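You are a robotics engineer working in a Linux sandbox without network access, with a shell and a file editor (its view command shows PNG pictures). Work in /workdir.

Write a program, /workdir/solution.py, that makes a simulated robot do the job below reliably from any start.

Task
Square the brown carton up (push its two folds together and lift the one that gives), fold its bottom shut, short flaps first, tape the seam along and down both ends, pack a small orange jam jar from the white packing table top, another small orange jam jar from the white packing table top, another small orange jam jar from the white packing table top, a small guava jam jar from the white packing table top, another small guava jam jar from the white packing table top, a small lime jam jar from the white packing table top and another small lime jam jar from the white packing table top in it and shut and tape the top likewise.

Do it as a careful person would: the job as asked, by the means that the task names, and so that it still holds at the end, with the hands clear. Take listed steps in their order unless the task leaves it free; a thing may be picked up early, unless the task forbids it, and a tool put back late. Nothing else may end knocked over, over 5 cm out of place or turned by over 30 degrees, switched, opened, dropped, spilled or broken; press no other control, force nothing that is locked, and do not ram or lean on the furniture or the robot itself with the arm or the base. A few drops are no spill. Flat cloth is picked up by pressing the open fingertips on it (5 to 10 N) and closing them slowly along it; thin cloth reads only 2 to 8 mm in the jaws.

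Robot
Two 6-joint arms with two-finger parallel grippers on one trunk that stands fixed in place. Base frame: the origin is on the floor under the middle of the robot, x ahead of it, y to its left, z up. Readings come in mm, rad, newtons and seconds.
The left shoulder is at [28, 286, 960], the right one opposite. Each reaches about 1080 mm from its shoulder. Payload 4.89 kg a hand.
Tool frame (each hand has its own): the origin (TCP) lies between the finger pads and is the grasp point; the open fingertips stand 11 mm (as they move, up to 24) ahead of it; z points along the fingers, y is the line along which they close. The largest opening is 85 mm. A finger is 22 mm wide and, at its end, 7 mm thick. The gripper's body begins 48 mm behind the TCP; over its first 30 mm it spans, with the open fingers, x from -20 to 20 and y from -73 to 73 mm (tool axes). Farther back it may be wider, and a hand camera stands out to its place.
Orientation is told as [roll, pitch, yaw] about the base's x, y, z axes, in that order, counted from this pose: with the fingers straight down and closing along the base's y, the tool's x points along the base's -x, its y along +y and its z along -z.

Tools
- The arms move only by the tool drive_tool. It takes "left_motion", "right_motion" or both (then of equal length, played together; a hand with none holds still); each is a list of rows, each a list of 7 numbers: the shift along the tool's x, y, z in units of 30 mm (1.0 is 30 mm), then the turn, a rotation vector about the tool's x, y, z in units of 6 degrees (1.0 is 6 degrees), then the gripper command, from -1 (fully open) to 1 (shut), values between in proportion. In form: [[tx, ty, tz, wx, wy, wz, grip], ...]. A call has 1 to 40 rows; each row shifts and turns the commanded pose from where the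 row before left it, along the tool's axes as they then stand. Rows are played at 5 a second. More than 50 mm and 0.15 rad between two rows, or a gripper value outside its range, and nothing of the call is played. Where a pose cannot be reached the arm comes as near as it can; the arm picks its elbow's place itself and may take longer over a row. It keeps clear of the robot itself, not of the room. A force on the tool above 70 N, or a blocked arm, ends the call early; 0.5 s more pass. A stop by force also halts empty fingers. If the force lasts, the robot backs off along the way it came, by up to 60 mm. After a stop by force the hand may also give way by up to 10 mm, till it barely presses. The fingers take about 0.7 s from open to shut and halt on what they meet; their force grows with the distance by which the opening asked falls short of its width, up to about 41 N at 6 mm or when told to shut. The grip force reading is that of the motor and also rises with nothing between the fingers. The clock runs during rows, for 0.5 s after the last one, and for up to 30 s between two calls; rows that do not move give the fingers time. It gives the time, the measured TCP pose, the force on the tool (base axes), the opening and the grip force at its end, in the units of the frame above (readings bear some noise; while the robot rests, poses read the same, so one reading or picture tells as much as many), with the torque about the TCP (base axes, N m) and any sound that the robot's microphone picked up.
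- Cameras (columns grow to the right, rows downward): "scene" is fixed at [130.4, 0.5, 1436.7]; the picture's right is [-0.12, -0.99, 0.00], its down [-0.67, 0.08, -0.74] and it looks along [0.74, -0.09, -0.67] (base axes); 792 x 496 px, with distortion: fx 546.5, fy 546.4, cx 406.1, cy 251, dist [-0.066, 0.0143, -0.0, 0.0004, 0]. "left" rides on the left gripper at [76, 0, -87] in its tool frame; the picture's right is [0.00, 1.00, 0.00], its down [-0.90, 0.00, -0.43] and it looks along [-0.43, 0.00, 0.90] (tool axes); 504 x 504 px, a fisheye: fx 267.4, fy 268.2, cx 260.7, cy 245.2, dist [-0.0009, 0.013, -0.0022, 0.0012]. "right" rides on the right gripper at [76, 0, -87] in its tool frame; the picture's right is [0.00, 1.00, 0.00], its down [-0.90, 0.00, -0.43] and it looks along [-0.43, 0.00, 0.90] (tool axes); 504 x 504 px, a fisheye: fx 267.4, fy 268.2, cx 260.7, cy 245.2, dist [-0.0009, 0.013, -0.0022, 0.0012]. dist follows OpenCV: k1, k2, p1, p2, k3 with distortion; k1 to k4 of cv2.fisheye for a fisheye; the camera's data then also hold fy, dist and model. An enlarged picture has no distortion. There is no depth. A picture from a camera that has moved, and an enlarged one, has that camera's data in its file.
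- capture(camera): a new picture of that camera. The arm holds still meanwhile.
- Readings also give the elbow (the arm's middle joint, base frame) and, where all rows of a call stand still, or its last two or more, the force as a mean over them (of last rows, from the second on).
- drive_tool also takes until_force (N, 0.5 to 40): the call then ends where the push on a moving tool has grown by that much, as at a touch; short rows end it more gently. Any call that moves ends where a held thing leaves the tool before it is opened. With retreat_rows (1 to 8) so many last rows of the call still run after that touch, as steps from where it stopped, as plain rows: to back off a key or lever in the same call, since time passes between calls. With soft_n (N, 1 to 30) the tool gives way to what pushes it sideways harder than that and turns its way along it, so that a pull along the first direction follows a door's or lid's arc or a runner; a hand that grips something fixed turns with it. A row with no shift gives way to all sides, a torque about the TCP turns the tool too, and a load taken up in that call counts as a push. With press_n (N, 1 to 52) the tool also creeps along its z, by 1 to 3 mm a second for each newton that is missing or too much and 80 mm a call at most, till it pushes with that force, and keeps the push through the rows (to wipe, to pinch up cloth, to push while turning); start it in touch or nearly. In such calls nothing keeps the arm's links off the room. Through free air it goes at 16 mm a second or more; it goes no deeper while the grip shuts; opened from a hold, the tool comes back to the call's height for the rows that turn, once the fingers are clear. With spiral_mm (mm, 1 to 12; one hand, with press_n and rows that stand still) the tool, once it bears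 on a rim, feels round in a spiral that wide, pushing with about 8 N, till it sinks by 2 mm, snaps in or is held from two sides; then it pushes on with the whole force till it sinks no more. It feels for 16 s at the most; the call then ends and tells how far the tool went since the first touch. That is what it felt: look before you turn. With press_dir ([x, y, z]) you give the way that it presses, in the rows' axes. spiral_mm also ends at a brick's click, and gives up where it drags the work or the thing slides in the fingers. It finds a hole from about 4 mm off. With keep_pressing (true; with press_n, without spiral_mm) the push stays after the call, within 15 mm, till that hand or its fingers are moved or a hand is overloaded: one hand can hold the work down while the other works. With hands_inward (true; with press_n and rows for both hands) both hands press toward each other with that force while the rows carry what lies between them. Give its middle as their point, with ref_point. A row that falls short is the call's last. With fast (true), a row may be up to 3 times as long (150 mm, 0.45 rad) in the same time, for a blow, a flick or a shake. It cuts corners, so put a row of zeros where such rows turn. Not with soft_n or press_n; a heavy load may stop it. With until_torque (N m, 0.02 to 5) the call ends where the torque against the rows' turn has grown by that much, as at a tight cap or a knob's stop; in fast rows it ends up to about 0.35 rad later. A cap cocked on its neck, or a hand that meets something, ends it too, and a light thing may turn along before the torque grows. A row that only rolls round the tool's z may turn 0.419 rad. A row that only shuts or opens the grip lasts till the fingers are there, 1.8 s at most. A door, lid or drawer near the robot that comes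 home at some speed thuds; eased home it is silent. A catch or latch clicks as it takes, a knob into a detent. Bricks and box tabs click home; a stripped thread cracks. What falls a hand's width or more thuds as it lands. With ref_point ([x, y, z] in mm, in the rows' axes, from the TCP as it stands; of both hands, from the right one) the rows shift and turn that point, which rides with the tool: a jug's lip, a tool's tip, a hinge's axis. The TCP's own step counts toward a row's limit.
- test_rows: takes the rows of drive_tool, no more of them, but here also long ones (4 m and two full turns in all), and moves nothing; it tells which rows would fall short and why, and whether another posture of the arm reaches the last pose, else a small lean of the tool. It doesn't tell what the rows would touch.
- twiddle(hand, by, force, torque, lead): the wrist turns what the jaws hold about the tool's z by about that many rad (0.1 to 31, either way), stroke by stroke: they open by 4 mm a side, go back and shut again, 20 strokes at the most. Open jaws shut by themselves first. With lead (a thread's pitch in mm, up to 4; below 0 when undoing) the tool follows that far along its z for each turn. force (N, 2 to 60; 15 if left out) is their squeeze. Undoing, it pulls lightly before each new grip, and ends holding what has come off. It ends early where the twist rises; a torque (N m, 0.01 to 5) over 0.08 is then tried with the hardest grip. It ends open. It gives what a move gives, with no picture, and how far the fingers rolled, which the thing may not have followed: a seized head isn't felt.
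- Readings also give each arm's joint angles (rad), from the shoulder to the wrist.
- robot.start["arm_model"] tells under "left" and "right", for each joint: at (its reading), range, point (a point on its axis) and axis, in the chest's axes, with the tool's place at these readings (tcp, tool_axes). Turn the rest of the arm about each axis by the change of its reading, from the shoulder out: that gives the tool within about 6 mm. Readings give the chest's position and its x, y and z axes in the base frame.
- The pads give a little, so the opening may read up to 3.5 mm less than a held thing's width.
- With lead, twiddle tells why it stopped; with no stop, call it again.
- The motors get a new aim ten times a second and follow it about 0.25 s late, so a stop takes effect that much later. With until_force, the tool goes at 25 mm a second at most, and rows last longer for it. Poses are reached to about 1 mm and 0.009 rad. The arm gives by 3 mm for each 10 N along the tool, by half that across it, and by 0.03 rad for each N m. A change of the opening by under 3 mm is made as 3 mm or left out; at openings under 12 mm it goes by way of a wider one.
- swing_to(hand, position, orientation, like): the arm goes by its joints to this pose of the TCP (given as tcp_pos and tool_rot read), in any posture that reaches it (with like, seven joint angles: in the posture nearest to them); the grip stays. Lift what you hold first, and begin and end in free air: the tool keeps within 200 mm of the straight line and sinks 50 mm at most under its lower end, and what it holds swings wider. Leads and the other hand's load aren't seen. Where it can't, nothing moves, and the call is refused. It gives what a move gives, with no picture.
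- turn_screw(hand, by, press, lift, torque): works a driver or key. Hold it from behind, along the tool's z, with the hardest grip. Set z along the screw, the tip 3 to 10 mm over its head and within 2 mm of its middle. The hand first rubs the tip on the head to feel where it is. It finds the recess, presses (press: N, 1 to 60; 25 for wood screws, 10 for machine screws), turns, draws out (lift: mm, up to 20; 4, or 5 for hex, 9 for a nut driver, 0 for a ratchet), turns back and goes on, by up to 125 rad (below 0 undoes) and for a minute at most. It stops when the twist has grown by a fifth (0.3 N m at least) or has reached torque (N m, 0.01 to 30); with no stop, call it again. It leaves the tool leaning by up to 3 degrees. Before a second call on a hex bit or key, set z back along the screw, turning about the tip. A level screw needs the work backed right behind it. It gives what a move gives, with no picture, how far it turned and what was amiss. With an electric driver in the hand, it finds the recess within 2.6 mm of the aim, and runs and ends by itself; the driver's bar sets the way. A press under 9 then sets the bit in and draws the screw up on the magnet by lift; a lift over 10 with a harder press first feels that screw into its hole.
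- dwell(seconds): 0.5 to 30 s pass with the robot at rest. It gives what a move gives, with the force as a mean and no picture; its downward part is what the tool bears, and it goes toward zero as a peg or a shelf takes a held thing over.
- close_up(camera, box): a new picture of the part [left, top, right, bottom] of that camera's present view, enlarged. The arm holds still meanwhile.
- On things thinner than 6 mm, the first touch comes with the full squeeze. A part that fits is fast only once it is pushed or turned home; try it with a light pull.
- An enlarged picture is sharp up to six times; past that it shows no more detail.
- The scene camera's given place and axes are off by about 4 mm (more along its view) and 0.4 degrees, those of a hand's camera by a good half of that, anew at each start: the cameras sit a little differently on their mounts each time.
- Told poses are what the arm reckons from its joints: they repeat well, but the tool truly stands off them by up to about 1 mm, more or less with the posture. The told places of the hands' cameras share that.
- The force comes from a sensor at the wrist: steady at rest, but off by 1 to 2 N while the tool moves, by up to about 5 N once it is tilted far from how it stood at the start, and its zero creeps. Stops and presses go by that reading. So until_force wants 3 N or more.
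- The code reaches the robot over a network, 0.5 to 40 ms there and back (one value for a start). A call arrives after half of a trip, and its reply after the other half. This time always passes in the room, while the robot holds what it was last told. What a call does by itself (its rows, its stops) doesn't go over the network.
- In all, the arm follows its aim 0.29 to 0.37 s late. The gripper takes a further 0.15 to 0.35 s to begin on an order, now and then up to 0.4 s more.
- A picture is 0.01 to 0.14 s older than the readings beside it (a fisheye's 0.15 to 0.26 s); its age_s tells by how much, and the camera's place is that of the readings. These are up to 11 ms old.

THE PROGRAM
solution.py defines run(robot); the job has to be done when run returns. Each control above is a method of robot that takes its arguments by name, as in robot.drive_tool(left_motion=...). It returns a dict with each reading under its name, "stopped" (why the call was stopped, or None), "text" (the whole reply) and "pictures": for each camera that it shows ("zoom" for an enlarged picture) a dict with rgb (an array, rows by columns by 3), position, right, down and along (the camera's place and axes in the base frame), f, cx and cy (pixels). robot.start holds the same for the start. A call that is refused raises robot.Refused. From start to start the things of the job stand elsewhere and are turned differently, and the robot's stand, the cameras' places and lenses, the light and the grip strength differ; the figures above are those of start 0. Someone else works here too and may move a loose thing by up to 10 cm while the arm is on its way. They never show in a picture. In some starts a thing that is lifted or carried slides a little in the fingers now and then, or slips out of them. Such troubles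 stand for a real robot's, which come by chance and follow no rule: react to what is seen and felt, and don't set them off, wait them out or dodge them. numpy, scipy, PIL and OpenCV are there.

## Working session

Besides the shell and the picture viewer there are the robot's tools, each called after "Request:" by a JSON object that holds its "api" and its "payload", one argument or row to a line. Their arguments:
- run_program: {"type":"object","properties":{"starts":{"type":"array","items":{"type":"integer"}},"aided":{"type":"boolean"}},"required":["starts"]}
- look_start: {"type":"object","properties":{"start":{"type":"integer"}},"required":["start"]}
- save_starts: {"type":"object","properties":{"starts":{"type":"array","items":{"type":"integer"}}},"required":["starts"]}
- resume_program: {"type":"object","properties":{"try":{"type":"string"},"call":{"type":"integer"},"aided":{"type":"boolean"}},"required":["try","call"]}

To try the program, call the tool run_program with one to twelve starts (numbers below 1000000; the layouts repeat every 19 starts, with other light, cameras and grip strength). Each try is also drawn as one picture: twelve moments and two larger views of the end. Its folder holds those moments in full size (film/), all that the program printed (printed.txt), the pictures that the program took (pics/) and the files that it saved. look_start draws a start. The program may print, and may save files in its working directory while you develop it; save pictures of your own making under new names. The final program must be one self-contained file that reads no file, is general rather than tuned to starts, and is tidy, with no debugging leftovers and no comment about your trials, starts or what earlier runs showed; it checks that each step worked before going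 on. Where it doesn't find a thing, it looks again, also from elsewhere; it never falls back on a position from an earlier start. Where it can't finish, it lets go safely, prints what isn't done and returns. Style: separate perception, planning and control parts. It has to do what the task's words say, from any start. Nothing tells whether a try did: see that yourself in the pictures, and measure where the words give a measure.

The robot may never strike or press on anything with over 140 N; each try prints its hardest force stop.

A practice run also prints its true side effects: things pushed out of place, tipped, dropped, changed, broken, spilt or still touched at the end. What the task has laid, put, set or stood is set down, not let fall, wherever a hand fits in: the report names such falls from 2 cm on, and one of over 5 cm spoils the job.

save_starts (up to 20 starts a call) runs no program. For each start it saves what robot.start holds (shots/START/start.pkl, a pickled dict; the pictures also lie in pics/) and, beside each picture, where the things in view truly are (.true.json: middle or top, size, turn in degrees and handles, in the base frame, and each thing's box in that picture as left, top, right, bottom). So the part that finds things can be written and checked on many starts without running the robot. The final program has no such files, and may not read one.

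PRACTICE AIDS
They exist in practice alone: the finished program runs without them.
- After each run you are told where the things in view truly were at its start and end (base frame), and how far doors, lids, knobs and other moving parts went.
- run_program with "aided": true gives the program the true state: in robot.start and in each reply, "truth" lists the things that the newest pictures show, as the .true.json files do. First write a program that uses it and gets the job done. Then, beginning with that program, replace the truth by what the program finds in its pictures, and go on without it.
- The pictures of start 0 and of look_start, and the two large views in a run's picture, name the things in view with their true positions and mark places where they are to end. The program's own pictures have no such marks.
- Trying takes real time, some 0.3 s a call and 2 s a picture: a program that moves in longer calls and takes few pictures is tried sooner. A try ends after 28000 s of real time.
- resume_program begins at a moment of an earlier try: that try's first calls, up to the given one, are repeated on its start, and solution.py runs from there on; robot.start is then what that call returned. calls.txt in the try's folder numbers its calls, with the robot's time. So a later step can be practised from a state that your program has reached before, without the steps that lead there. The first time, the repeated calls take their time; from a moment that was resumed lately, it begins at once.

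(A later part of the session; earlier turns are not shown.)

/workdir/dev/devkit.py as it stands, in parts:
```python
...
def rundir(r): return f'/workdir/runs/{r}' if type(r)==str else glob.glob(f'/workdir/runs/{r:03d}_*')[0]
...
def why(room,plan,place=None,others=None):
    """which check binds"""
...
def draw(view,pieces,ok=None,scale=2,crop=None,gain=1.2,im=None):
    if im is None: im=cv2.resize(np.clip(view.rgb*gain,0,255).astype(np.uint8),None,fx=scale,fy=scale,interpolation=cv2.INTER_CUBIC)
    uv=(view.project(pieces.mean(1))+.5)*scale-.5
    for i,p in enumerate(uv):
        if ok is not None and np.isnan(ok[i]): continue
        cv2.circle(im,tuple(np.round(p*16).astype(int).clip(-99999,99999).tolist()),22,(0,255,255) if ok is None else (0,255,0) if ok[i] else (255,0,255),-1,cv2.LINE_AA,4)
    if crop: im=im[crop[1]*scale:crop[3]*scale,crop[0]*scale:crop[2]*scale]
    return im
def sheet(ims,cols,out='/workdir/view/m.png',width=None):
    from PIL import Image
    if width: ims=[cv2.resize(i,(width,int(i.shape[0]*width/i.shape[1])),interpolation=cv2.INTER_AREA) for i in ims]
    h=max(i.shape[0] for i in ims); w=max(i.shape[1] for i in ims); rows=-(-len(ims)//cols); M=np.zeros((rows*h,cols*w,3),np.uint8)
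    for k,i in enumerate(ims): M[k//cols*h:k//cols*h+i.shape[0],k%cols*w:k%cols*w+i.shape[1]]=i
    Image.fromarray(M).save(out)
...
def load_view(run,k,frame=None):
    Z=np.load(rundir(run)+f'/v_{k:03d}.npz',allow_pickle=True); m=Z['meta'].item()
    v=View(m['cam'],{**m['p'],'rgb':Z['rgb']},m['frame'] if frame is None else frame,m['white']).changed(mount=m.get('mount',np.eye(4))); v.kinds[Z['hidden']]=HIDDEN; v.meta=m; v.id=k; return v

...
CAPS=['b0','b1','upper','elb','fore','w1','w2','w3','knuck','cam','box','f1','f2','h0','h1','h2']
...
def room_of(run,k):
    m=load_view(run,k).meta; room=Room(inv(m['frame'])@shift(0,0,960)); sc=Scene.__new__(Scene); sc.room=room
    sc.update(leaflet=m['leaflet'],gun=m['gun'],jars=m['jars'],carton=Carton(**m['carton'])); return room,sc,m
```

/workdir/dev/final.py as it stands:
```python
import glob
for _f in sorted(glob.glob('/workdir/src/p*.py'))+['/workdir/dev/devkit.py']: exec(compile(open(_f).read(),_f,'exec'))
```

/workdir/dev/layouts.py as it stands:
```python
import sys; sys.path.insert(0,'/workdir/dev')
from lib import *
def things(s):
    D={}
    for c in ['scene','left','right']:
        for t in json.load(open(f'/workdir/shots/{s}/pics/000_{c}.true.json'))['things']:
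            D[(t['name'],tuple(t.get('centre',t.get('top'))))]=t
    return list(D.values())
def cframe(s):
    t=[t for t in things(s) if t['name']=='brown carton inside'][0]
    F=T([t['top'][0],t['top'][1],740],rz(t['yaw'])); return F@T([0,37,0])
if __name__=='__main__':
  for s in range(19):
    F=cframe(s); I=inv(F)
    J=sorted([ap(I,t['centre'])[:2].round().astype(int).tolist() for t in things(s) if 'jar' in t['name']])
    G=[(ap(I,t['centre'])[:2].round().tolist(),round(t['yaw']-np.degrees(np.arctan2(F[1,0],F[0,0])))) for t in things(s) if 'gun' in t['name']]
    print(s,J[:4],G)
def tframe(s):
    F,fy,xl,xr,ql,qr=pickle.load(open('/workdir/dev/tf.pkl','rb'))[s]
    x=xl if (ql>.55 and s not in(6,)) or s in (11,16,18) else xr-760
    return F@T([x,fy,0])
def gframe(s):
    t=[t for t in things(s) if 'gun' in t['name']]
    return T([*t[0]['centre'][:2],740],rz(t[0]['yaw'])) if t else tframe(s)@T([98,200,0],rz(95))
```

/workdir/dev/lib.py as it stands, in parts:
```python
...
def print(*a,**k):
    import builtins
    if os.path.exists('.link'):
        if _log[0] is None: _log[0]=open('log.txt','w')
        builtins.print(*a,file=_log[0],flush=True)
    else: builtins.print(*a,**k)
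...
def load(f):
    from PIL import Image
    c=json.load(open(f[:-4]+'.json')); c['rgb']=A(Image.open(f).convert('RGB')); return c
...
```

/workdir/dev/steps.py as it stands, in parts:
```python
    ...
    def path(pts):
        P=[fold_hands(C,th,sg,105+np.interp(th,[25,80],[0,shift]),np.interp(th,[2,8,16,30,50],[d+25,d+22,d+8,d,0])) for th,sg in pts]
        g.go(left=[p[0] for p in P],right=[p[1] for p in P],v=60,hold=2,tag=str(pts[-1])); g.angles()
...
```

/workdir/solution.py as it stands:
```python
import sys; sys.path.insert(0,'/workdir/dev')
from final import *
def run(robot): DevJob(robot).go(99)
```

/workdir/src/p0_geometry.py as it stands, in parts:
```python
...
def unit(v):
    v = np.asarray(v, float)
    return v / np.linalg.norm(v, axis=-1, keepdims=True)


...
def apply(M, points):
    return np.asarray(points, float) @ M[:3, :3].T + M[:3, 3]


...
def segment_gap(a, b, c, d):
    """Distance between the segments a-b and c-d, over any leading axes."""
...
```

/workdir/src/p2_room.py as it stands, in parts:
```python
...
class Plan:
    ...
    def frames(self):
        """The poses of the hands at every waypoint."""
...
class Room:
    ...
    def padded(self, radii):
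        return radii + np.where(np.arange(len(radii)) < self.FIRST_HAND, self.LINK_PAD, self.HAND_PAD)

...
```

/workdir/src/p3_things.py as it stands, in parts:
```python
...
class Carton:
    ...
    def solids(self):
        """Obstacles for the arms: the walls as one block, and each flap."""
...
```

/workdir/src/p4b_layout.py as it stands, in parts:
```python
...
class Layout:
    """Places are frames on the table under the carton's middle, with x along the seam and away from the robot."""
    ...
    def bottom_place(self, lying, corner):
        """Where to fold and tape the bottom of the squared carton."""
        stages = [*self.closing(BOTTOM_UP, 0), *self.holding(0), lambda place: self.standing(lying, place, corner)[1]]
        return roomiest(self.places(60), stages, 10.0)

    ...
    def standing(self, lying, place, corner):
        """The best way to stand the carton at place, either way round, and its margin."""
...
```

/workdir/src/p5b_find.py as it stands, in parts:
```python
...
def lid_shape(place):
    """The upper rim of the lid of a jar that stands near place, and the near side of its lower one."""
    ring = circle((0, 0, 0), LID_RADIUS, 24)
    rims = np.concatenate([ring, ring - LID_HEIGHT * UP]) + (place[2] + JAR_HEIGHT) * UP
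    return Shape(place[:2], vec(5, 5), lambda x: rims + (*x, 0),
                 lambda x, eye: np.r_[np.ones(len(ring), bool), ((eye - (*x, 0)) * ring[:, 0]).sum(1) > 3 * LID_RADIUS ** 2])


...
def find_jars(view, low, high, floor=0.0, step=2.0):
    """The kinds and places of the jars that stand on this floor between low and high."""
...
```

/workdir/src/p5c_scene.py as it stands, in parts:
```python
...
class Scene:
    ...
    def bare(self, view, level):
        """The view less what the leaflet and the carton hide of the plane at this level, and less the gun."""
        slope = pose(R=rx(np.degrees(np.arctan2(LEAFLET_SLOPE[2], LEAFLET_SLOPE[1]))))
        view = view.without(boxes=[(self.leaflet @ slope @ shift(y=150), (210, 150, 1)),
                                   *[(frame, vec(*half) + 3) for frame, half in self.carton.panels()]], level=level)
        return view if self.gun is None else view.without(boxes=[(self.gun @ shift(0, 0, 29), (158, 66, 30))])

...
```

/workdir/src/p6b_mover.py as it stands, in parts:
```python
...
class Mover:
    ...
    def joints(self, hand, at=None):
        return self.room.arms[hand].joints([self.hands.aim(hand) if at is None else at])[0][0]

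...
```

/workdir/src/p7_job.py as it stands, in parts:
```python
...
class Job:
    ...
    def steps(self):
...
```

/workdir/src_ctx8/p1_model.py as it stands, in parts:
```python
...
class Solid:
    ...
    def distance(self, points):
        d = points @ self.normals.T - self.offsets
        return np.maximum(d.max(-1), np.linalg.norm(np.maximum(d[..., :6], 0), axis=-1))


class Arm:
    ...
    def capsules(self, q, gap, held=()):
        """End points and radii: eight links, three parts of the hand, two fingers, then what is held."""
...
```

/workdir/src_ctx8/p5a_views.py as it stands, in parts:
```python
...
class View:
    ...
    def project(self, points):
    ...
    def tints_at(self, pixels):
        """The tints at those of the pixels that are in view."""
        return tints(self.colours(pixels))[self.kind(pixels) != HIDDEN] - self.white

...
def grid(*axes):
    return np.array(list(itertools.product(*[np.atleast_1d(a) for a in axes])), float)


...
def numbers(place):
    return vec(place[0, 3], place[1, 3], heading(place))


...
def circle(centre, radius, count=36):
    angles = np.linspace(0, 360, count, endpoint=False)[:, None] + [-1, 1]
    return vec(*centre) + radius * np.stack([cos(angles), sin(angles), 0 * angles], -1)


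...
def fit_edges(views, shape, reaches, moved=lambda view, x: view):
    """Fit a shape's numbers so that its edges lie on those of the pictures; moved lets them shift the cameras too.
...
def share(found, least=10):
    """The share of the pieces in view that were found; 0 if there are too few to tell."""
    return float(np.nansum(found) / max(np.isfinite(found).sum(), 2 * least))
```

```bash
cd /workdir && cat > build <<'EOF'
#!/bin/bash
# writes the self-contained solution.py from src/
cd /workdir
{ cat src/head.txt; cat src/p*.py; } > solution.py
python -c "import solution" && wc -l solution.py
EOF
chmod +x build; cat > src/head.txt <<'EOF'
"""Square a flat carton up, fold and tape its bottom, pack seven jam jars in it, and fold and tape its top.

The parts, in order: geometry and models; planning (room, motions, layout); perception; control; the job.
Nothing is taken for granted about where things are: the table is found first, and its frame is the work frame.
"""

EOF
./build; ./go 99
```

```text
2476 solution.py
```

Request:
{"api": "run_program", "payload": {
  "starts": [13,16,8,18,7,4],
  "aided": true
}}

```text
start 13: the program ran to its end; ended at 242 s after 81 calls; force stops 0; side effects: none; picture: runs/051_start13/film.png
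truly, at the start (base frame, mm): brown carton middle [390.0, -285.0, 742.0], turned -90.0 degrees; small orange jam jar middle [278.0, -593.0, 766.0], turned -101.0 degrees; brown carton inside top [353.0, -285.0, 813.0], turned -90.0 degrees; small orange jam jar middle [317.0, -668.0, 766.0], turned -90.0 degrees; small orange jam jar middle [356.0, -593.0, 766.0], turned -79.0 degrees; small guava jam jar middle [395.0, -668.0, 766.0], turned -101.0 degrees; small guava jam jar middle [434.0, -593.0, 766.0], turned -90.0 degrees; small lime jam jar middle [512.0, -593.0, 766.0], turned -101.0 degrees; small lime jam jar middle [473.0, -668.0, 766.0], turned -79.0 degrees; ice pop mould middle [400.0, -955.0, 942.0], turned -88.0 degrees; ice pop mould middle [400.0, -887.0, 942.0], turned -93.0 degrees; ice pop mould middle [400.0, -819.0, 942.0], turned -86.0 degrees; ice pop mould middle [485.0, -921.0, 942.0], turned -83.0 degrees; ice pop mould middle [485.0, -853.0, 942.0], turned -96.0 degrees; red tape gun middle [414.0, -83.0, 769.0], turned 5.0 degrees; ice pop stand middle [440.0, -1125.0, 921.0], turned -90.0 degrees
truly, at the end (base frame, mm): brown carton middle [396.0, -394.0, 742.0], turned -85.0 degrees; small orange jam jar middle [278.0, -593.0, 766.0], turned -101.0 degrees; small orange jam jar middle [317.0, -668.0, 766.0], turned -90.0 degrees; small orange jam jar middle [356.0, -593.0, 766.0], turned -79.0 degrees; small guava jam jar middle [395.0, -668.0, 766.0], turned -101.0 degrees; small guava jam jar middle [434.0, -593.0, 766.0], turned -90.0 degrees; small lime jam jar middle [512.0, -593.0, 766.0], turned -101.0 degrees; small lime jam jar middle [473.0, -668.0, 766.0], turned -79.0 degrees; brown carton back wall middle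 [398.0, -406.0, 885.0], turned to 95.2 degrees (shut 90.0, open 0.0); brown carton back bottom flap middle [319.0, -414.0, 885.0], turned to 0.0 degrees (shut 90.0, open 0.0); brown carton back top flap middle [476.0, -399.0, 885.0], turned to 0.0 degrees (shut 90.0, open 0.0); brown carton left wall middle [387.0, -294.0, 814.0], turned to 84.8 degrees (shut 90.0, open 0.0); brown carton left bottom flap middle [313.0, -301.0, 814.0], turned to 0.0 degrees (shut 90.0, open 0.0); brown carton left top flap middle [462.0, -287.0, 814.0], turned to 0.0 degrees (shut 90.0, open 0.0); brown carton right bottom flap middle [332.0, -513.0, 813.0], turned to -0.0 degrees (shut 90.0, open 0.0); brown carton right top flap middle [481.0, -500.0, 813.0], turned to -0.0 degrees (shut 90.0, open 0.0)
truly, parts that move: brown carton back top flap turns from 90 (shut) to 0 (open) degrees: 0 at the start, 0 to 0 on the way, 0 at the end; brown carton back wall turns from 90 (shut) to 0 (open) degrees: 178 at the start, 45 to 178 on the way, 95.2 at the end; brown carton right wall turns from 90 (shut) to 0 (open) degrees: 2 at the start, 2 to 84.8 on the way, 84.8 at the end; brown carton front top flap turns from 90 (shut) to 0 (open) degrees: 0 at the start, 0 to 0 on the way, 0 at the end; brown carton back bottom flap turns from 90 (shut) to 0 (open) degrees: 0 at the start, 0 to 0 on the way, 0 at the end; brown carton right bottom flap turns from 90 (shut) to 0 (open) degrees: -0 at the start, -0 to -0 on the way, -0 at the end; brown carton left top flap turns from 90 (shut) to 0 (open) degrees: 0 at the start, 0 to 0 on the way, 0 at the end; brown carton left bottom flap turns from 90 (shut) to 0 (open) degrees: 0 at the start, 0 to 0 on the way, 0 at the end

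start 16: the program ran to its end; ended at 206 s after 82 calls; force stops 0; side effects: none; picture: runs/051_start16/film.png
truly, at the start (base frame, mm): brown carton middle [462.0, -244.0, 742.0], turned -99.0 degrees; small orange jam jar middle [406.0, -520.0, 766.0], turned -75.0 degrees; brown carton inside top [426.0, -238.0, 813.0], turned -99.0 degrees; small orange jam jar middle [322.0, -505.0, 766.0], turned -94.0 degrees; small orange jam jar middle [324.0, -619.0, 766.0], turned -74.0 degrees; small guava jam jar middle [491.0, -521.0, 766.0], turned -81.0 degrees; small guava jam jar middle [408.0, -627.0, 766.0], turned -122.0 degrees; small lime jam jar middle [521.0, -614.0, 766.0], turned -78.0 degrees; small lime jam jar middle [557.0, -542.0, 766.0], turned -95.0 degrees; ice pop mould middle [450.0, -769.0, 942.0], turned -86.0 degrees; red tape gun middle [478.0, -30.0, 769.0], turned 6.0 degrees; ice pop mould middle [535.0, -803.0, 942.0], turned -96.0 degrees; ice pop mould middle [450.0, -837.0, 942.0], turned -93.0 degrees; brown carton left top flap middle [542.0, -221.0, 748.0], turned to 0.0 degrees (shut 90.0, open 0.0); brown carton left wall middle [468.0, -209.0, 748.0], turned to 2.0 degrees (shut 90.0, open 0.0); brown carton front top flap middle [540.0, -256.0, 742.0], turned to 0.0 degrees (shut 90.0, open 0.0)
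truly, at the end (base frame, mm): brown carton middle [346.0, -322.0, 742.0], turned -72.0 degrees; small orange jam jar middle [406.0, -520.0, 766.0], turned -75.0 degrees; small orange jam jar middle [322.0, -505.0, 766.0], turned -94.0 degrees; small orange jam jar middle [324.0, -619.0, 766.0], turned -74.0 degrees; small guava jam jar middle [491.0, -521.0, 766.0], turned -81.0 degrees; small guava jam jar middle [408.0, -627.0, 766.0], turned -122.0 degrees; small lime jam jar middle [521.0, -614.0, 766.0], turned -78.0 degrees; small lime jam jar middle [557.0, -542.0, 766.0], turned -95.0 degrees; brown carton back wall middle [350.0, -335.0, 885.0], turned to 95.4 degrees (shut 90.0, open 0.0); brown carton back top flap middle [425.0, -311.0, 885.0], turned to 0.0 degrees (shut 90.0, open 0.0); brown carton back bottom flap middle [275.0, -359.0, 885.0], turned to 0.0 degrees (shut 90.0, open 0.0); brown carton left wall middle [315.0, -227.0, 814.0], turned to 84.6 degrees (shut 90.0, open 0.0); brown carton left top flap middle [386.0, -204.0, 814.0], turned to 0.0 degrees (shut 90.0, open 0.0); brown carton left bottom flap middle [244.0, -250.0, 814.0], turned to 0.3 degrees (shut 90.0, open 0.0); brown carton right wall middle [381.0, -430.0, 813.0], turned to 84.6 degrees (shut 90.0, open 0.0); brown carton right top flap middle [452.0, -407.0, 813.0], turned to -0.0 degrees (shut 90.0, open 0.0)
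truly, parts that move: brown carton left top flap turns from 90 (shut) to 0 (open) degrees: 0 at the start, 0 to 0 on the way, 0 at the end; brown carton left wall turns from 90 (shut) to 0 (open) degrees: 2 at the start, 2 to 135 on the way, 84.6 at the end; brown carton front top flap turns from 90 (shut) to 0 (open) degrees: 0 at the start, 0 to 0 on the way, 0 at the end; brown carton back top flap turns from 90 (shut) to 0 (open) degrees: 0 at the start, 0 to 0 on the way, 0 at the end; brown carton right top flap turns from 90 (shut) to 0 (open) degrees: -0 at the start, -0 to -0 on the way, -0 at the end; brown carton back wall turns from 90 (shut) to 0 (open) degrees: 178 at the start, 45 to 178 on the way, 95.4 at the end; brown carton right wall turns from 90 (shut) to 0 (open) degrees: 2 at the start, 2 to 135 on the way, 84.6 at the end; brown carton back bottom flap turns from 90 (shut) to 0 (open) degrees: 0 at the start, 0 to 0 on the way, 0 at the end

start 8: the program ran to its end; ended at 178 s after 76 calls; force stops 0; side effects: none; picture: runs/051_start8/film.png
truly, at the start (base frame, mm): brown carton middle [390.0, -235.0, 742.0], turned -90.0 degrees; small orange jam jar middle [278.0, -543.0, 766.0], turned -101.0 degrees; brown carton inside top [353.0, -235.0, 813.0], turned -90.0 degrees; small orange jam jar middle [317.0, -618.0, 766.0], turned -90.0 degrees; small orange jam jar middle [356.0, -543.0, 766.0], turned -79.0 degrees; small guava jam jar middle [434.0, -543.0, 766.0], turned -90.0 degrees; small guava jam jar middle [395.0, -618.0, 766.0], turned -101.0 degrees; small lime jam jar middle [512.0, -543.0, 766.0], turned -101.0 degrees; small lime jam jar middle [473.0, -618.0, 766.0], turned -79.0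 degrees; ice pop mould middle [400.0, -905.0, 942.0], turned -88.0 degrees; ice pop mould middle [400.0, -837.0, 942.0], turned -93.0 degrees; red tape gun middle [414.0, -33.0, 769.0], turned 5.0 degrees; ice pop mould middle [400.0, -769.0, 942.0], turned -86.0 degrees; brown carton left top flap middle [465.0, -200.0, 748.0], turned to 0.0 degrees (shut 90.0, open 0.0); ice pop mould middle [485.0, -871.0, 942.0], turned -83.0 degrees; ice pop stand middle [440.0, -1075.0, 921.0], turned -90.0 degrees
truly, at the end (base frame, mm): brown carton middle [396.0, -342.0, 742.0], turned -85.0 degrees; small orange jam jar middle [278.0, -543.0, 766.0], turned -101.0 degrees; small orange jam jar middle [317.0, -618.0, 766.0], turned -90.0 degrees; small orange jam jar middle [356.0, -543.0, 766.0], turned -79.0 degrees; small guava jam jar middle [434.0, -543.0, 766.0], turned -90.0 degrees; small guava jam jar middle [395.0, -618.0, 766.0], turned -101.0 degrees; small lime jam jar middle [512.0, -543.0, 766.0], turned -101.0 degrees; small lime jam jar middle [473.0, -618.0, 766.0], turned -79.0 degrees; brown carton back top flap middle [476.0, -348.0, 885.0], turned to 0.0 degrees (shut 90.0, open 0.0); brown carton back wall middle [397.0, -355.0, 885.0], turned to 95.3 degrees (shut 90.0, open 0.0); brown carton left top flap middle [461.0, -235.0, 814.0], turned to 0.0 degrees (shut 90.0, open 0.0); brown carton left wall middle [386.0, -242.0, 814.0], turned to 84.7 degrees (shut 90.0, open 0.0); brown carton back bottom flap middle [319.0, -363.0, 885.0], turned to 0.0 degrees (shut 90.0, open 0.0); brown carton left bottom flap middle [312.0, -249.0, 814.0], turned to 0.0 degrees (shut 90.0, open 0.0); brown carton front top flap middle [474.0, -335.0, 742.0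], turned to 0.0 degrees (shut 90.0, open 0.0); red tape gun middle [414.0, -33.0, 769.0], turned 5.0 degrees
truly, parts that move: brown carton left top flap turns from 90 (shut) to 0 (open) degrees: 0 at the start, 0 to 0 on the way, 0 at the end; brown carton back top flap turns from 90 (shut) to 0 (open) degrees: 0 at the start, 0 to 0 on the way, 0 at the end; brown carton back wall turns from 90 (shut) to 0 (open) degrees: 178 at the start, 45 to 178 on the way, 95.3 at the end; brown carton right wall turns from 90 (shut) to 0 (open) degrees: 2 at the start, 2 to 84.7 on the way, 84.7 at the end; brown carton right bottom flap turns from 90 (shut) to 0 (open) degrees: -0 at the start, -0 to -0 on the way, -0 at the end; brown carton back bottom flap turns from 90 (shut) to 0 (open) degrees: 0 at the start, 0 to 0 on the way, 0 at the end; brown carton front top flap turns from 90 (shut) to 0 (open) degrees: 0 at the start, 0 to 0 on the way, 0 at the end; brown carton left bottom flap turns from 90 (shut) to 0 (open) degrees: 0 at the start, 0 to 0 on the way, 0 at the end

start 18: the program ran to its end; ended at 199 s after 71 calls; force stops 0; side effects: none; picture: runs/051_start18/film.png
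truly, at the start (base frame, mm): brown carton middle [388.0, -249.0, 742.0], turned -116.0 degrees; small orange jam jar middle [276.0, -532.0, 766.0], turned -81.0 degrees; brown carton inside top [355.0, -233.0, 813.0], turned -116.0 degrees; small orange jam jar middle [346.0, -533.0, 766.0], turned -91.0 degrees; small orange jam jar middle [284.0, -619.0, 766.0], turned -103.0 degrees; small guava jam jar middle [390.0, -612.0, 766.0], turned -122.0 degrees; small guava jam jar middle [438.0, -540.0, 766.0], turned -73.0 degrees; small lime jam jar middle [510.0, -626.0, 766.0], turned -76.0 degrees; small lime jam jar middle [494.0, -454.0, 766.0], turned -80.0 degrees; ice pop mould middle [400.0, -905.0, 942.0], turned -88.0 degrees; ice pop mould middle [400.0, -837.0, 942.0], turned -93.0 degrees; ice pop mould middle [400.0, -769.0, 942.0], turned -86.0 degrees; ice pop mould middle [485.0, -871.0, 942.0], turned -83.0 degrees; ice pop stand middle [440.0, -1075.0, 921.0], turned -90.0 degrees; ice pop mould middle [485.0, -803.0, 942.0], turned -96.0 degrees; red tape gun middle [404.0, -28.0, 769.0], turned 5.0 degrees
truly, at the end (base frame, mm): brown carton middle [335.0, -336.0, 742.0], turned -77.0 degrees; small orange jam jar middle [276.0, -532.0, 766.0], turned -81.0 degrees; small orange jam jar middle [346.0, -533.0, 766.0], turned -91.0 degrees; small orange jam jar middle [284.0, -619.0, 766.0], turned -103.0 degrees; small guava jam jar middle [390.0, -612.0, 766.0], turned -122.0 degrees; small guava jam jar middle [438.0, -540.0, 766.0], turned -73.0 degrees; small lime jam jar middle [510.0, -626.0, 766.0], turned -76.0 degrees; small lime jam jar middle [494.0, -454.0, 766.0], turned -80.0 degrees; brown carton back wall middle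 [340.0, -359.0, 884.0], turned to 99.6 degrees (shut 90.0, open 0.0); brown carton back top flap middle [417.0, -342.0, 883.0], turned to 0.6 degrees (shut 90.0, open 0.0); brown carton back bottom flap middle [263.0, -376.0, 883.0], turned to 0.4 degrees (shut 90.0, open 0.0); brown carton left wall middle [315.0, -243.0, 813.0], turned to 80.4 degrees (shut 90.0, open 0.0); brown carton left top flap middle [388.0, -227.0, 813.0], turned to 0.3 degrees (shut 90.0, open 0.0); brown carton left bottom flap middle [241.0, -260.0, 813.0], turned to 0.0 degrees (shut 90.0, open 0.0); brown carton right wall middle [361.0, -452.0, 812.0], turned to 80.4 degrees (shut 90.0, open 0.0); brown carton right top flap middle [434.0, -436.0, 812.0], turned to -0.1 degrees (shut 90.0, open 0.0)
truly, parts that move: brown carton back top flap turns from 90 (shut) to 0 (open) degrees: 0 at the start, 0 to 0.6 on the way, 0.6 at the end; brown carton back wall turns from 90 (shut) to 0 (open) degrees: 178 at the start, 45 to 178 on the way, 99.6 at the end; brown carton front top flap turns from 90 (shut) to 0 (open) degrees: 0 at the start, 0 to 0 on the way, 0 at the end; brown carton left top flap turns from 90 (shut) to 0 (open) degrees: 0 at the start, 0 to 0.4 on the way, 0.3 at the end; brown carton left bottom flap turns from 90 (shut) to 0 (open) degrees: 0 at the start, 0 to 0 on the way, 0 at the end; brown carton front bottom flap turns from 90 (shut) to 0 (open) degrees: 0 at the start, 0 to 0 on the way, 0 at the end; brown carton left wall turns from 90 (shut) to 0 (open) degrees: 2 at the start, 2 to 135 on the way, 80.4 at the end; brown carton right top flap turns from 90 (shut) to 0 (open) degrees: -0 at the start, -0.1 to -0 on the way, -0.1 at the end

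start 7: the program ran to its end; ended at 773 s after 436 calls; force stops 0; side effects: none; picture: runs/051_start7/film.png
truly, at the start (base frame, mm): brown carton middle [636.0, 291.0, 742.0], turned -57.0 degrees; small orange jam jar middle [693.0, -36.0, 766.0], turned -81.0 degrees; brown carton inside top [606.0, 270.0, 813.0], turned -57.0 degrees; small orange jam jar middle [774.0, -90.0, 766.0], turned -75.0 degrees; small orange jam jar middle [749.0, 41.0, 766.0], turned -35.0 degrees; small guava jam jar middle [859.0, -32.0, 766.0], turned -60.0 degrees; small guava jam jar middle [826.0, 72.0, 766.0], turned -39.0 degrees; small lime jam jar middle [905.0, 134.0, 766.0], turned -55.0 degrees; small lime jam jar middle [913.0, 20.0, 766.0], turned -10.0 degrees; brown carton left top flap middle [680.0, 361.0, 748.0], turned to 0.0 degrees (shut 90.0, open 0.0); brown carton left wall middle [617.0, 320.0, 748.0], turned to 2.0 degrees (shut 90.0, open 0.0); brown carton front top flap middle [702.0, 334.0, 742.0], turned to 0.0 degrees (shut 90.0, open 0.0); ice pop mould middle [968.0, -120.0, 942.0], turned -41.0 degrees; brown carton left bottom flap middle [555.0, 279.0, 748.0], turned to 0.0 degrees (shut 90.0, open 0.0); carton leaflet middle [895.0, 360.0, 873.0], turned -47.0 degrees; brown carton front bottom flap middle [571.0, 247.0, 742.0], turned to 0.0 degrees (shut 90.0, open 0.0)
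truly, at the end (base frame, mm): brown carton middle [650.0, 119.0, 785.0], turned -128.0 degrees; brown carton right top flap middle [551.0, 107.0, 824.0], turned to 90.0 degrees (shut 90.0, open 0.0); brown carton back top flap middle [566.0, 187.0, 828.0], turned to 90.3 degrees (shut 90.0, open 0.0); brown carton front top flap middle [622.0, 141.0, 828.0], turned to 90.3 degrees (shut 90.0, open 0.0); brown carton back wall middle [538.0, 209.0, 785.0], turned to 88.9 degrees (shut 90.0, open 0.0); brown carton right wall middle [528.0, 80.0, 785.0], turned to 91.1 degrees (shut 90.0, open 0.0); brown carton left top flap middle [637.0, 220.0, 824.0], turned to 90.0 degrees (shut 90.0, open 0.0); brown carton left wall middle [660.0, 248.0, 785.0], turned to 91.1 degrees (shut 90.0, open 0.0); red tape gun middle [453.0, 404.0, 769.0], turned 51.0 degrees
truly, parts that move: brown carton left top flap turns from 90 (shut) to 0 (open) degrees: 0 at the start, -95.6 to 102.7 on the way, 90 at the end; brown carton left wall turns from 90 (shut) to 0 (open) degrees: 2 at the start, 2 to 135 on the way, 91.1 at the end; brown carton front top flap turns from 90 (shut) to 0 (open) degrees: 0 at the start, -95.8 to 90.3 on the way, 90.3 at the end; brown carton left bottom flap turns from 90 (shut) to 0 (open) degrees: 0 at the start, -2.9 to 104 on the way, 89.7 at the end; brown carton front bottom flap turns from 90 (shut) to 0 (open) degrees: 0 at the start, 0 to 90 on the way, 90 at the end; brown carton back bottom flap turns from 90 (shut) to 0 (open) degrees: 0 at the start, 0 to 91 on the way, 90 at the end; brown carton right bottom flap turns from 90 (shut) to 0 (open) degrees: -0 at the start, -0.1 to 102.6 on the way, 89.7 at the end; brown carton back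 wall turns from 90 (shut) to 0 (open) degrees: 178 at the start, 45 to 178 on the way, 88.9 at the end

start 4: the program ran to its end; ended at 813 s after 459 calls; force stops 0; side effects: none; picture: runs/051_start4/film.png
truly, at the start (base frame, mm): brown carton middle [582.0, 84.0, 742.0], turned -52.0 degrees; small orange jam jar middle [824.0, -186.0, 766.0], turned -58.0 degrees; brown carton inside top [553.0, 61.0, 813.0], turned -52.0 degrees; small orange jam jar middle [741.0, -134.0, 766.0], turned -46.0 degrees; small orange jam jar middle [813.0, -80.0, 766.0], turned -45.0 degrees; small guava jam jar middle [902.0, -135.0, 766.0], turned -66.0 degrees; small guava jam jar middle [843.0, -13.0, 766.0], turned -56.0 degrees; small lime jam jar middle [841.0, 101.0, 766.0], turned -45.0 degrees; small lime jam jar middle [989.0, -58.0, 766.0], turned -52.0 degrees; carton leaflet middle [939.0, 209.0, 873.0], turned -45.0 degrees; brown carton left top flap middle [619.0, 158.0, 748.0], turned to 0.0 degrees (shut 90.0, open 0.0); red tape gun middle [488.0, 293.0, 769.0], turned 49.0 degrees; brown carton front top flap middle [644.0, 133.0, 742.0], turned to 0.0 degrees (shut 90.0, open 0.0); brown carton back bottom flap middle [606.0, -74.0, 751.0], turned to 0.0 degrees (shut 90.0, open 0.0); brown carton right bottom flap middle [631.0, -100.0, 744.0], turned to -0.0 degrees (shut 90.0, open 0.0); brown carton left wall middle [560.0, 112.0, 748.0], turned to 2.0 degrees (shut 90.0, open 0.0)
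truly, at the end (base frame, mm): brown carton middle [681.0, 14.0, 785.0], turned -120.0 degrees; brown carton back top flap middle [588.0, 69.0, 828.0], turned to 90.3 degrees (shut 90.0, open 0.0); brown carton right top flap middle [584.0, -11.0, 824.0], turned to 90.0 degrees (shut 90.0, open 0.0); brown carton back wall middle [557.0, 87.0, 785.0], turned to 89.8 degrees (shut 90.0, open 0.0); brown carton front top flap middle [650.0, 32.0, 828.0], turned to 90.2 degrees (shut 90.0, open 0.0); brown carton left top flap middle [655.0, 112.0, 824.0], turned to 90.0 degrees (shut 90.0, open 0.0); brown carton right wall middle [565.0, -42.0, 785.0], turned to 90.2 degrees (shut 90.0, open 0.0); brown carton left wall middle [673.0, 143.0, 785.0], turned to 90.2 degrees (shut 90.0, open 0.0); red tape gun middle [491.0, 300.0, 769.0], turned 49.0 degrees
truly, parts that move: brown carton left top flap turns from 90 (shut) to 0 (open) degrees: 0 at the start, -97.2 to 102.8 on the way, 90 at the end; brown carton front top flap turns from 90 (shut) to 0 (open) degrees: 0 at the start, -94.9 to 90.2 on the way, 90.2 at the end; brown carton back bottom flap turns from 90 (shut) to 0 (open) degrees: 0 at the start, 0 to 91.2 on the way, 90 at the end; brown carton right bottom flap turns from 90 (shut) to 0 (open) degrees: -0 at the start, -0 to 102.4 on the way, 89.7 at the end; brown carton left wall turns from 90 (shut) to 0 (open) degrees: 2 at the start, 2 to 135 on the way, 90.2 at the end; brown carton back wall turns from 90 (shut) to 0 (open) degrees: 178 at the start, 45 to 178 on the way, 89.8 at the end; brown carton left bottom flap turns from 90 (shut) to 0 (open) degrees: 0 at the start, -2.3 to 104.1 on the way, 89.7 at the end; brown carton right wall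 turns from 90 (shut) to 0 (open) degrees: 2 at the start, 2 to 135 on the way, 90.2 at the end
```

```bash
cd /workdir
for s in 13 16 8 18; do grep -E '^(RETRY|TROUBLE|CRASH)' runs/051_start$s/log.txt | cut -c1-150 | uniq; done; for s in 7 4; do grep -E '^(RETRY|TROUBLE|CRASH|== END)|tape v|gun in hand|loose|left the tool|meet the' runs/051_start$s/log.txt | cut -c1-140; done; sed -n '/== 2/,$p' runs/051_start16/log.txt | cut -c1-200 | head -12
```

```text
RETRY there is no free way for the arms ['stand:171', 'approach:122', 'begin:76', 'choose:27']
TROUBLE there is no free way for the arms ['persist:38', 'stand:171', 'approach:122', 'begin:76', 'choose:27', 'make_way:46', 'travel:62']
RETRY there is no room to stand the carton ['stand:171', 'approach:122', 'begin:76', 'choose:30']
TROUBLE there is no room to stand the carton ['persist:38', 'stand:171', 'approach:122', 'begin:76', 'choose:30']
RETRY there is no room to stand the carton ['stand:171', 'approach:122', 'begin:76', 'choose:30']
TROUBLE there is no room to stand the carton ['persist:38', 'stand:171', 'approach:122', 'begin:76', 'choose:30']
RETRY there is no room to stand the carton ['stand:171', 'approach:122', 'begin:76', 'choose:30']
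TROUBLE there is no room to stand the carton ['persist:38', 'stand:171', 'approach:122', 'begin:76', 'choose:30']
   gun in hand True [-3.8  0.3 -2.2] [-0.4  3.5  0.1]
   gun in hand True [ 0.  -1.1  1.6] [ 0.6  3.5 -0.4]
   tape v38 True 53 55 54 52 51 50 52 51 54 55 65 67 70 65 64 66 69 35 37 - - - -
   gun in hand True [-1.2 -0.2  3.5] [ 0.   1.4 -0. ]
   gun in hand True [-1.  -0.7  1.4] [ 0.5  4.3 -0.1]
   tape v100 True 62 60 54 57 57 56 57 55 56 63 79 77 83 73 64 69 67 47 57 - - - -
== END 14 @call 435
   gun in hand True [1.5 0.3 4.2] [-0.3 -2.5 -0.1]
   gun in hand True [ 0.5 -0.8  2.7] [0.7 2.7 0. ]
   tape v33 True 48 46 51 48 45 47 47 52 51 53 56 59 63 66 64 66 66 35 36 41 - - -
RETRY the jar has turned in the hand ['pack:360', 'measure_jar:415']
RETRY the jar has turned in the hand ['pack:360', 'measure_jar:415']
   gun in hand True [-0.4 -0.2  4.2] [-0.1 -1.3 -0.2]
   gun in hand True [ 0.6 -0.3  2. ] [0.5 1.7 0.1]
   tape v108 True 59 53 53 48 51 54 54 56 50 53 57 56 65 60 64 64 64 40 45 - - - -
== END 14 @call 458
== 2 stand the carton bottom up @call 59 t=128
[60]  R 257,347,352 f0,0,-0 g30 
RETRY there is no room to stand the carton ['stand:171', 'approach:122', 'begin:76', 'choose:30']
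[62]  L 334,176,330 f-1,1,-1 g30 R 491,185,319 f-1,1,-1 g30 
   carton v26 q0.86 [388.1 180.2  17.9] moved [-0.1 -0.5 -0.1] c84.6 [ 0.6  0.6 -1.5 -0. ] | err [-0.5 -0.7  0.8] max 1.3 bw=95 lw=85 rw=85
   jars v26 7->8 seen o1 o1 o1 g1 g1 l1 l1 o210
[65]  R 257,346,353 f0,0,-0 g30 
RETRY there is no room to stand the carton ['stand:171', 'approach:122', 'begin:76', 'choose:30']
[67]  L 334,176,330 f0,1,-2 g30 R 446,150,330 f0,1,-1 g30 
   carton v29 q0.80 [387.8 180.3  17.9] moved [-0.2  0.2 -0. ] c84.3 [ 0.4  0.3 -0.4 -0.2] | err [-0.3 -0.7  0.6] max 1.2 bw=95 lw=85 rw=85
   jars v29 8->8 seen o1 g1 l1 o1 l22 g1
[70]  R 257,346,353 f0,0,-0 g30 
```

```bash
cd /workdir && export OMP_NUM_THREADS=1 OPENBLAS_NUM_THREADS=1; cat >> dev/devkit.py <<'EOF'
def pair_why(room,plan,q,place=None):
    (h,)=plan.gaps; A=room.arms; P=plan.frames[h]; a,ra=A[h].capsules(A[h].joints(P if place is None else place@P)[0],plan.gaps[h],plan.held.get(h,())); b,rb=A[OTHER[h]].capsules(q[None],85)
    d=segment_gap(a[:,:,None,0],a[:,:,None,1],b[:,None,:,0],b[:,None,:,1])-room.padded(ra)[:,None]-room.padded(rb); k=np.unravel_index(d.argmin(),d.shape)
    return f'{d.min():.0f}@{k[0]}:{CAPS[k[1]]}/{CAPS[k[2]]}'
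EOF
cat > /tmp/t.py <<'EOF'
import sys; sys.path.insert(0,'/workdir/dev')
from final import *
for s in (13,16,8,18):
    run=f'051_start{s}'; k=len(glob.glob(rundir(run)+'/v_*.npz'))-1; room,sc,m=room_of(run,k); L=Layout(room); c=sc.carton
    place,mg=L.bottom_place(c.lying,c.corner); plan,m2=L.standing(c.lying,place,c.corner); arm=room.arms['right']
    print(s,'base',arm.place,room.arms['left'].place,'place',numbers(place),round(mg),why(room,plan),len(sc.jars))
    print('   ',[(a,pair_why(room,plan,vec(a,0,1.7,1.7,1.57,0))) for a in (.2,-.1,-.4,-.7,-1.0,-1.4)])
    print('   ',[(a,pair_why(room,plan,vec(a,-.5,1.7,1.2,1.57,0))) for a in (.2,-.1,-.4,-.7,-1.0,-1.4)])
EOF
python /tmp/t.py; grep -h "jars v" runs/05[01]_*/log.txt | grep -E '[ogl](-1|[1-9][0-9]+)( |$)' | head -20 | cut -c1-100; grep -c "" /dev/null; grep -E "jars v.*[ogl](-1|[1-9][0-9]+)( |$)" runs/05[01]_*/log.txt -c
```

```text
13 base [ 435.  -150.3  220. ] [-404.9 -151.1  220. ] place [310.  144.3 130.1] 12 l self 12 7
    [(0.2, '-28@0:w2/upper'), (-0.1, '-68@0:w2/upper'), (-0.4, '-103@0:w2/upper'), (-0.7, '-117@1:w2/upper'), (-1.0, '-102@8:knuck/b1'), (-1.4, '-80@10:f2/b1')]
    [(0.2, '9@2:w2/b1'), (-0.1, '-30@2:w2/b1'), (-0.4, '-59@2:w2/b1'), (-0.7, '-93@0:w2/upper'), (-1.0, '-115@1:w2/upper'), (-1.4, '-94@5:w3/upper')]
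16 base [ 486.5 -104.7  220.4] [-353.5 -106.   220.4] place [280.  131.8 150.1] 9 l self 9 8
    [(0.2, '-73@0:w2/upper'), (-0.1, '-114@0:w2/upper'), (-0.4, '-112@4:w2/upper'), (-0.7, '-108@1:w3/b1'), (-1.0, '-87@10:f2/b1'), (-1.4, '-51@10:f2/b1')]
    [(0.2, '-25@2:w2/b1'), (-0.1, '-57@0:box/b1'), (-0.4, '-91@1:w2/upper'), (-0.7, '-115@3:w2/upper'), (-1.0, '-95@11:knuck/upper'), (-1.4, '-64@10:box/upper')]
8 base [ 486.9 -149.1  220.2] [-353.1 -151.4  220.2] place [310.  131.7 150.2] 11 l self 13 7
    [(0.2, '-27@14:w2/upper'), (-0.1, '-57@10:w2/upper'), (-0.4, '-95@0:w3/upper'), (-0.7, '-92@0:w2/upper'), (-1.0, '-102@9:knuck/b1'), (-1.4, '-67@11:knuck/b1')]
    [(0.2, '-8@13:w2/b1'), (-0.1, '-34@14:cam/b1'), (-0.4, '-58@14:cam/b1'), (-0.7, '-82@0:w2/upper'), (-1.0, '-117@0:w2/upper'), (-1.4, '-80@9:box/upper')]
18 base [ 486.4 -149.5  220.3] [-353.6 -150.6  220.3] place [280.  131.8 150.1] 3 l self 3 7
    [(0.2, '-80@0:w2/upper'), (-0.1, '-113@0:w2/upper'), (-0.4, '-117@2:w2/upper'), (-0.7, '-113@3:w3/b1'), (-1.0, '-88@10:knuck/upper'), (-1.4, '-48@10:f2/b1')]
    [(0.2, '-33@2:w2/b1'), (-0.1, '-61@0:box/b1'), (-0.4, '-97@1:w2/upper'), (-0.7, '-113@3:w3/b1'), (-1.0, '-100@6:w2/upper'), (-1.4, '-70@9:box/upper')]
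   jars v8 0->7 seen o9 o9 o9 g10 g9 l4 l10
   jars v12 0->7 seen o4 o6 o9 g5 g10 l11 l6
   jars v30 7->7 seen o3 g4 l4 l19
   jars v67 7->7 seen o3 o2 g19
   jars v71 6->6 seen o3 g3 g20
   jars v77 6->6 seen o4 g18
   jars v14 7->8 seen o1 g1 l1 l0 o1 g37 g2 o2
   jars v27 7->8 seen o1 o1 o1 g0 g1 l1 o252 l2
   jars v30 8->8 seen o1 o1 o1 g0 g10 l2 o252 l2
   jars v36 7->7 seen o1 o1 g1 l1 o20
   jars v43 7->7 seen o2 o1 g1 l1 g18
   jars v73 5->5 seen o1 g1 g14
   jars v13 7->9 seen o1 g1 l1 l0 o2 o37 g38 g2 o2
   jars v26 7->8 seen o1 o1 o1 g1 g1 l1 l1 o210
   jars v29 8->8 seen o1 g1 l1 o1 l22 g1
   jars v32 8->8 seen o1 g1 l1 o1 l23 g1
   jars v4 0->7 seen l3 o4 g3 o6 o4 o50 l24
   jars v18 7->7 seen o2 o3 g3 o3 l24
   jars v48 7->8 seen o2 o2 o2 g2 l4 g3 l3 o37
   jars v72 6->6 seen o2 g17 g2 l2
0
runs/050_start11/log.txt:6
runs/050_start13/log.txt:1
runs/050_start16/log.txt:2
runs/050_start5/log.txt:3
runs/051_start13/log.txt:1
runs/051_start16/log.txt:3
runs/051_start18/log.txt:0
runs/051_start4/log.txt:4
runs/051_start7/log.txt:3
runs/051_start8/log.txt:2
```

```bash
cd /workdir && export OMP_NUM_THREADS=1 OPENBLAS_NUM_THREADS=1; cat > dev/t_jstat.py <<'EOF'
import sys; sys.path.insert(0,'/workdir/dev')
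from final import *
out=[]
for run in sys.argv[2:]:
    H=pickle.load(open(rundir(run)+'/steps.pkl','rb')); c0=min(H)
    for f in sorted(glob.glob(rundir(run)+'/v_*.npz')):
        k=int(f[-7:-4]); v=load_view(run,k); m=v.meta
        if m['cam']=='scene' or m['call']<=c0 or not m['jars'] or not m['truth']: continue
        room,sc,_=room_of(run,k); cp=rundir(run)+f'/c_{k:03d}.pkl'; cq=rundir(run)+f'/c_{k+1:03d}.pkl'
        if not (os.path.exists(cp) or os.path.exists(cq) or m['cam']=='right' and v.place[2]<260 and sc.carton.lower==SHUT and min(sc.carton.upper)<-20): continue
        T=[(t['name'].split()[1],apply(inv(m['frame']),t['centre'])*(1,1,0)) for t in m['truth'] if 'jar' in t['name']]
        b=sc.bare(v,JAR_HEIGHT)
        for kind,p in find_jars(b,(30,15),(750,450)):
            if min(s.distance(p+10*UP) for s in room.solids['carton'])<=5: continue
            e=min([np.linalg.norm(p-q) for kk,q in T if kk==kind],default=99)
            out.append((run,k,kind,p,e))
pickle.dump(out,open(sys.argv[1],'wb'))
EOF
(python dev/t_jstat.py /tmp/j1.pkl 050_start5 050_start11 050_start13 051_start16 051_start8 & python dev/t_jstat.py /tmp/j2.pkl 051_start4 051_start7 050_start16 051_start13 051_start18; wait)
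cat > /tmp/t.py <<'EOF'
import sys; sys.path.insert(0,'/workdir/dev')
from final import *
D=pickle.load(open('/tmp/j1.pkl','rb'))+pickle.load(open('/tmp/j2.pkl','rb')); R=[]; ims=[]; last=None
for run,k,kind,p,e in D:
    if last!=(run,k): v=load_view(run,k); room,sc,m=room_of(run,k); b=sc.bare(v,JAR_HEIGHT); last=(run,k)
    rim=circle(p+JAR_HEIGHT*UP,LID_RADIUS,24)[:,0]; vis=(b.kind(b.project(rim))!=HIDDEN).mean(); x,found=fit_edges([b],lid_shape(p),(2.5,1.5)); d=v.place-p-JAR_HEIGHT*UP
    t=b.tints_at(b.project(grid(*[(-11,-4,4,11)]*2,(JAR_HEIGHT,))+p)); dep=np.linalg.norm(t,axis=1) if len(t) else [0]
    R.append((e,vis,share(found),np.nansum(found[0,:24]),np.linalg.norm(d),np.degrees(np.arcsin(unit(d)[2])),np.min(dep)))
    if e>8:
        builtins.print(run,k,kind,np.round(R[-1],2).tolist()); c=v.project(p+40*UP).astype(int); im=draw(v,circle(p+JAR_HEIGHT*UP,LID_RADIUS,24),scale=3); im=np.pad(im,((150,150),(150,150),(0,0))); ims.append(im[c[1]*3+60:c[1]*3+240,c[0]*3+60:c[0]*3+240])
R=np.array(R); G=R[R[:,0]<=8]; builtins.print(len(G),len(R)-len(G)); builtins.print(np.percentile(G,[2,10,25,50,90,99],axis=0).round(2).tolist())
sheet(ims[:32],8)
EOF
rm -f view/m.png; python /tmp/t.py | cut -c1-400 | tail -40
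```

```text
050_start5 35 orange [19.82, 1.0, 0.77, 21.0, 580.58, 38.49, 0.57]
050_start5 42 guava [18.31, 1.0, 0.71, 20.0, 584.38, 38.21, 0.56]
050_start5 73 guava [13.58, 0.58, 0.77, 11.0, 246.97, 41.43, 0.76]
050_start11 30 lime [19.26, 0.58, 0.72, 10.0, 517.05, 43.04, 0.82]
050_start11 67 guava [18.67, 0.67, 0.76, 12.0, 256.66, 37.64, 0.9]
050_start11 71 guava [20.01, 0.62, 0.78, 12.0, 263.4, 36.66, 0.76]
050_start11 77 guava [18.48, 0.75, 0.71, 12.0, 255.02, 38.01, 0.96]
050_start13 13 guava [37.37, 1.0, 0.8, 21.0, 518.09, 29.18, 0.02]
051_start16 23 guava [9.28, 0.62, 0.67, 10.0, 380.49, 57.41, 0.55]
051_start16 26 orange [209.64, 1.0, 0.71, 21.0, 477.47, 42.29, 0.17]
051_start16 28 lime [22.47, 1.0, 0.69, 18.0, 570.86, 33.89, 0.57]
051_start16 31 lime [22.71, 1.0, 0.71, 18.0, 570.73, 33.96, 0.59]
051_start8 12 orange [36.81, 1.0, 0.8, 21.0, 509.65, 29.13, 0.03]
051_start4 17 lime [23.55, 1.0, 0.83, 19.0, 574.82, 33.56, 0.76]
051_start4 32 lime [19.64, 1.0, 0.83, 19.0, 586.99, 37.7, 0.66]
051_start4 47 orange [37.3, 1.0, 0.69, 21.0, 570.53, 30.41, 0.41]
051_start4 72 guava [16.74, 0.46, 0.8, 9.0, 271.63, 34.94, 1.01]
051_start7 37 guava [54.38, 1.0, 0.71, 17.0, 574.3, 39.51, 0.09]
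051_start7 42 lime [32.11, 1.0, 0.7, 18.0, 576.48, 38.8, 0.42]
051_start7 64 lime [22.66, 1.0, 0.77, 19.0, 579.07, 30.42, 0.72]
050_start16 27 orange [252.33, 1.0, 0.68, 17.0, 510.1, 36.44, 0.23]
050_start16 30 guava [9.88, 1.0, 0.68, 18.0, 396.66, 54.03, 0.31]
051_start13 12 orange [36.71, 1.0, 0.86, 24.0, 517.61, 29.22, 0.03]
051_start13 12 guava [37.87, 1.0, 0.66, 18.0, 520.6, 29.03, 0.02]
705 24
[[0.34, 0.54, 0.7, 12.0, 168.29, 26.45, 0.18], [0.65, 0.75, 0.76, 15.0, 216.72, 30.88, 0.32], [1.02, 1.0, 0.82, 20.0, 375.68, 34.6, 0.5], [1.67, 1.0, 0.89, 22.0, 448.55, 41.59, 0.64], [3.24, 1.0, 0.97, 24.0, 562.77, 64.74, 0.97], [5.52, 1.0, 1.0, 24.0, 585.42, 79.17, 1.15]]
```

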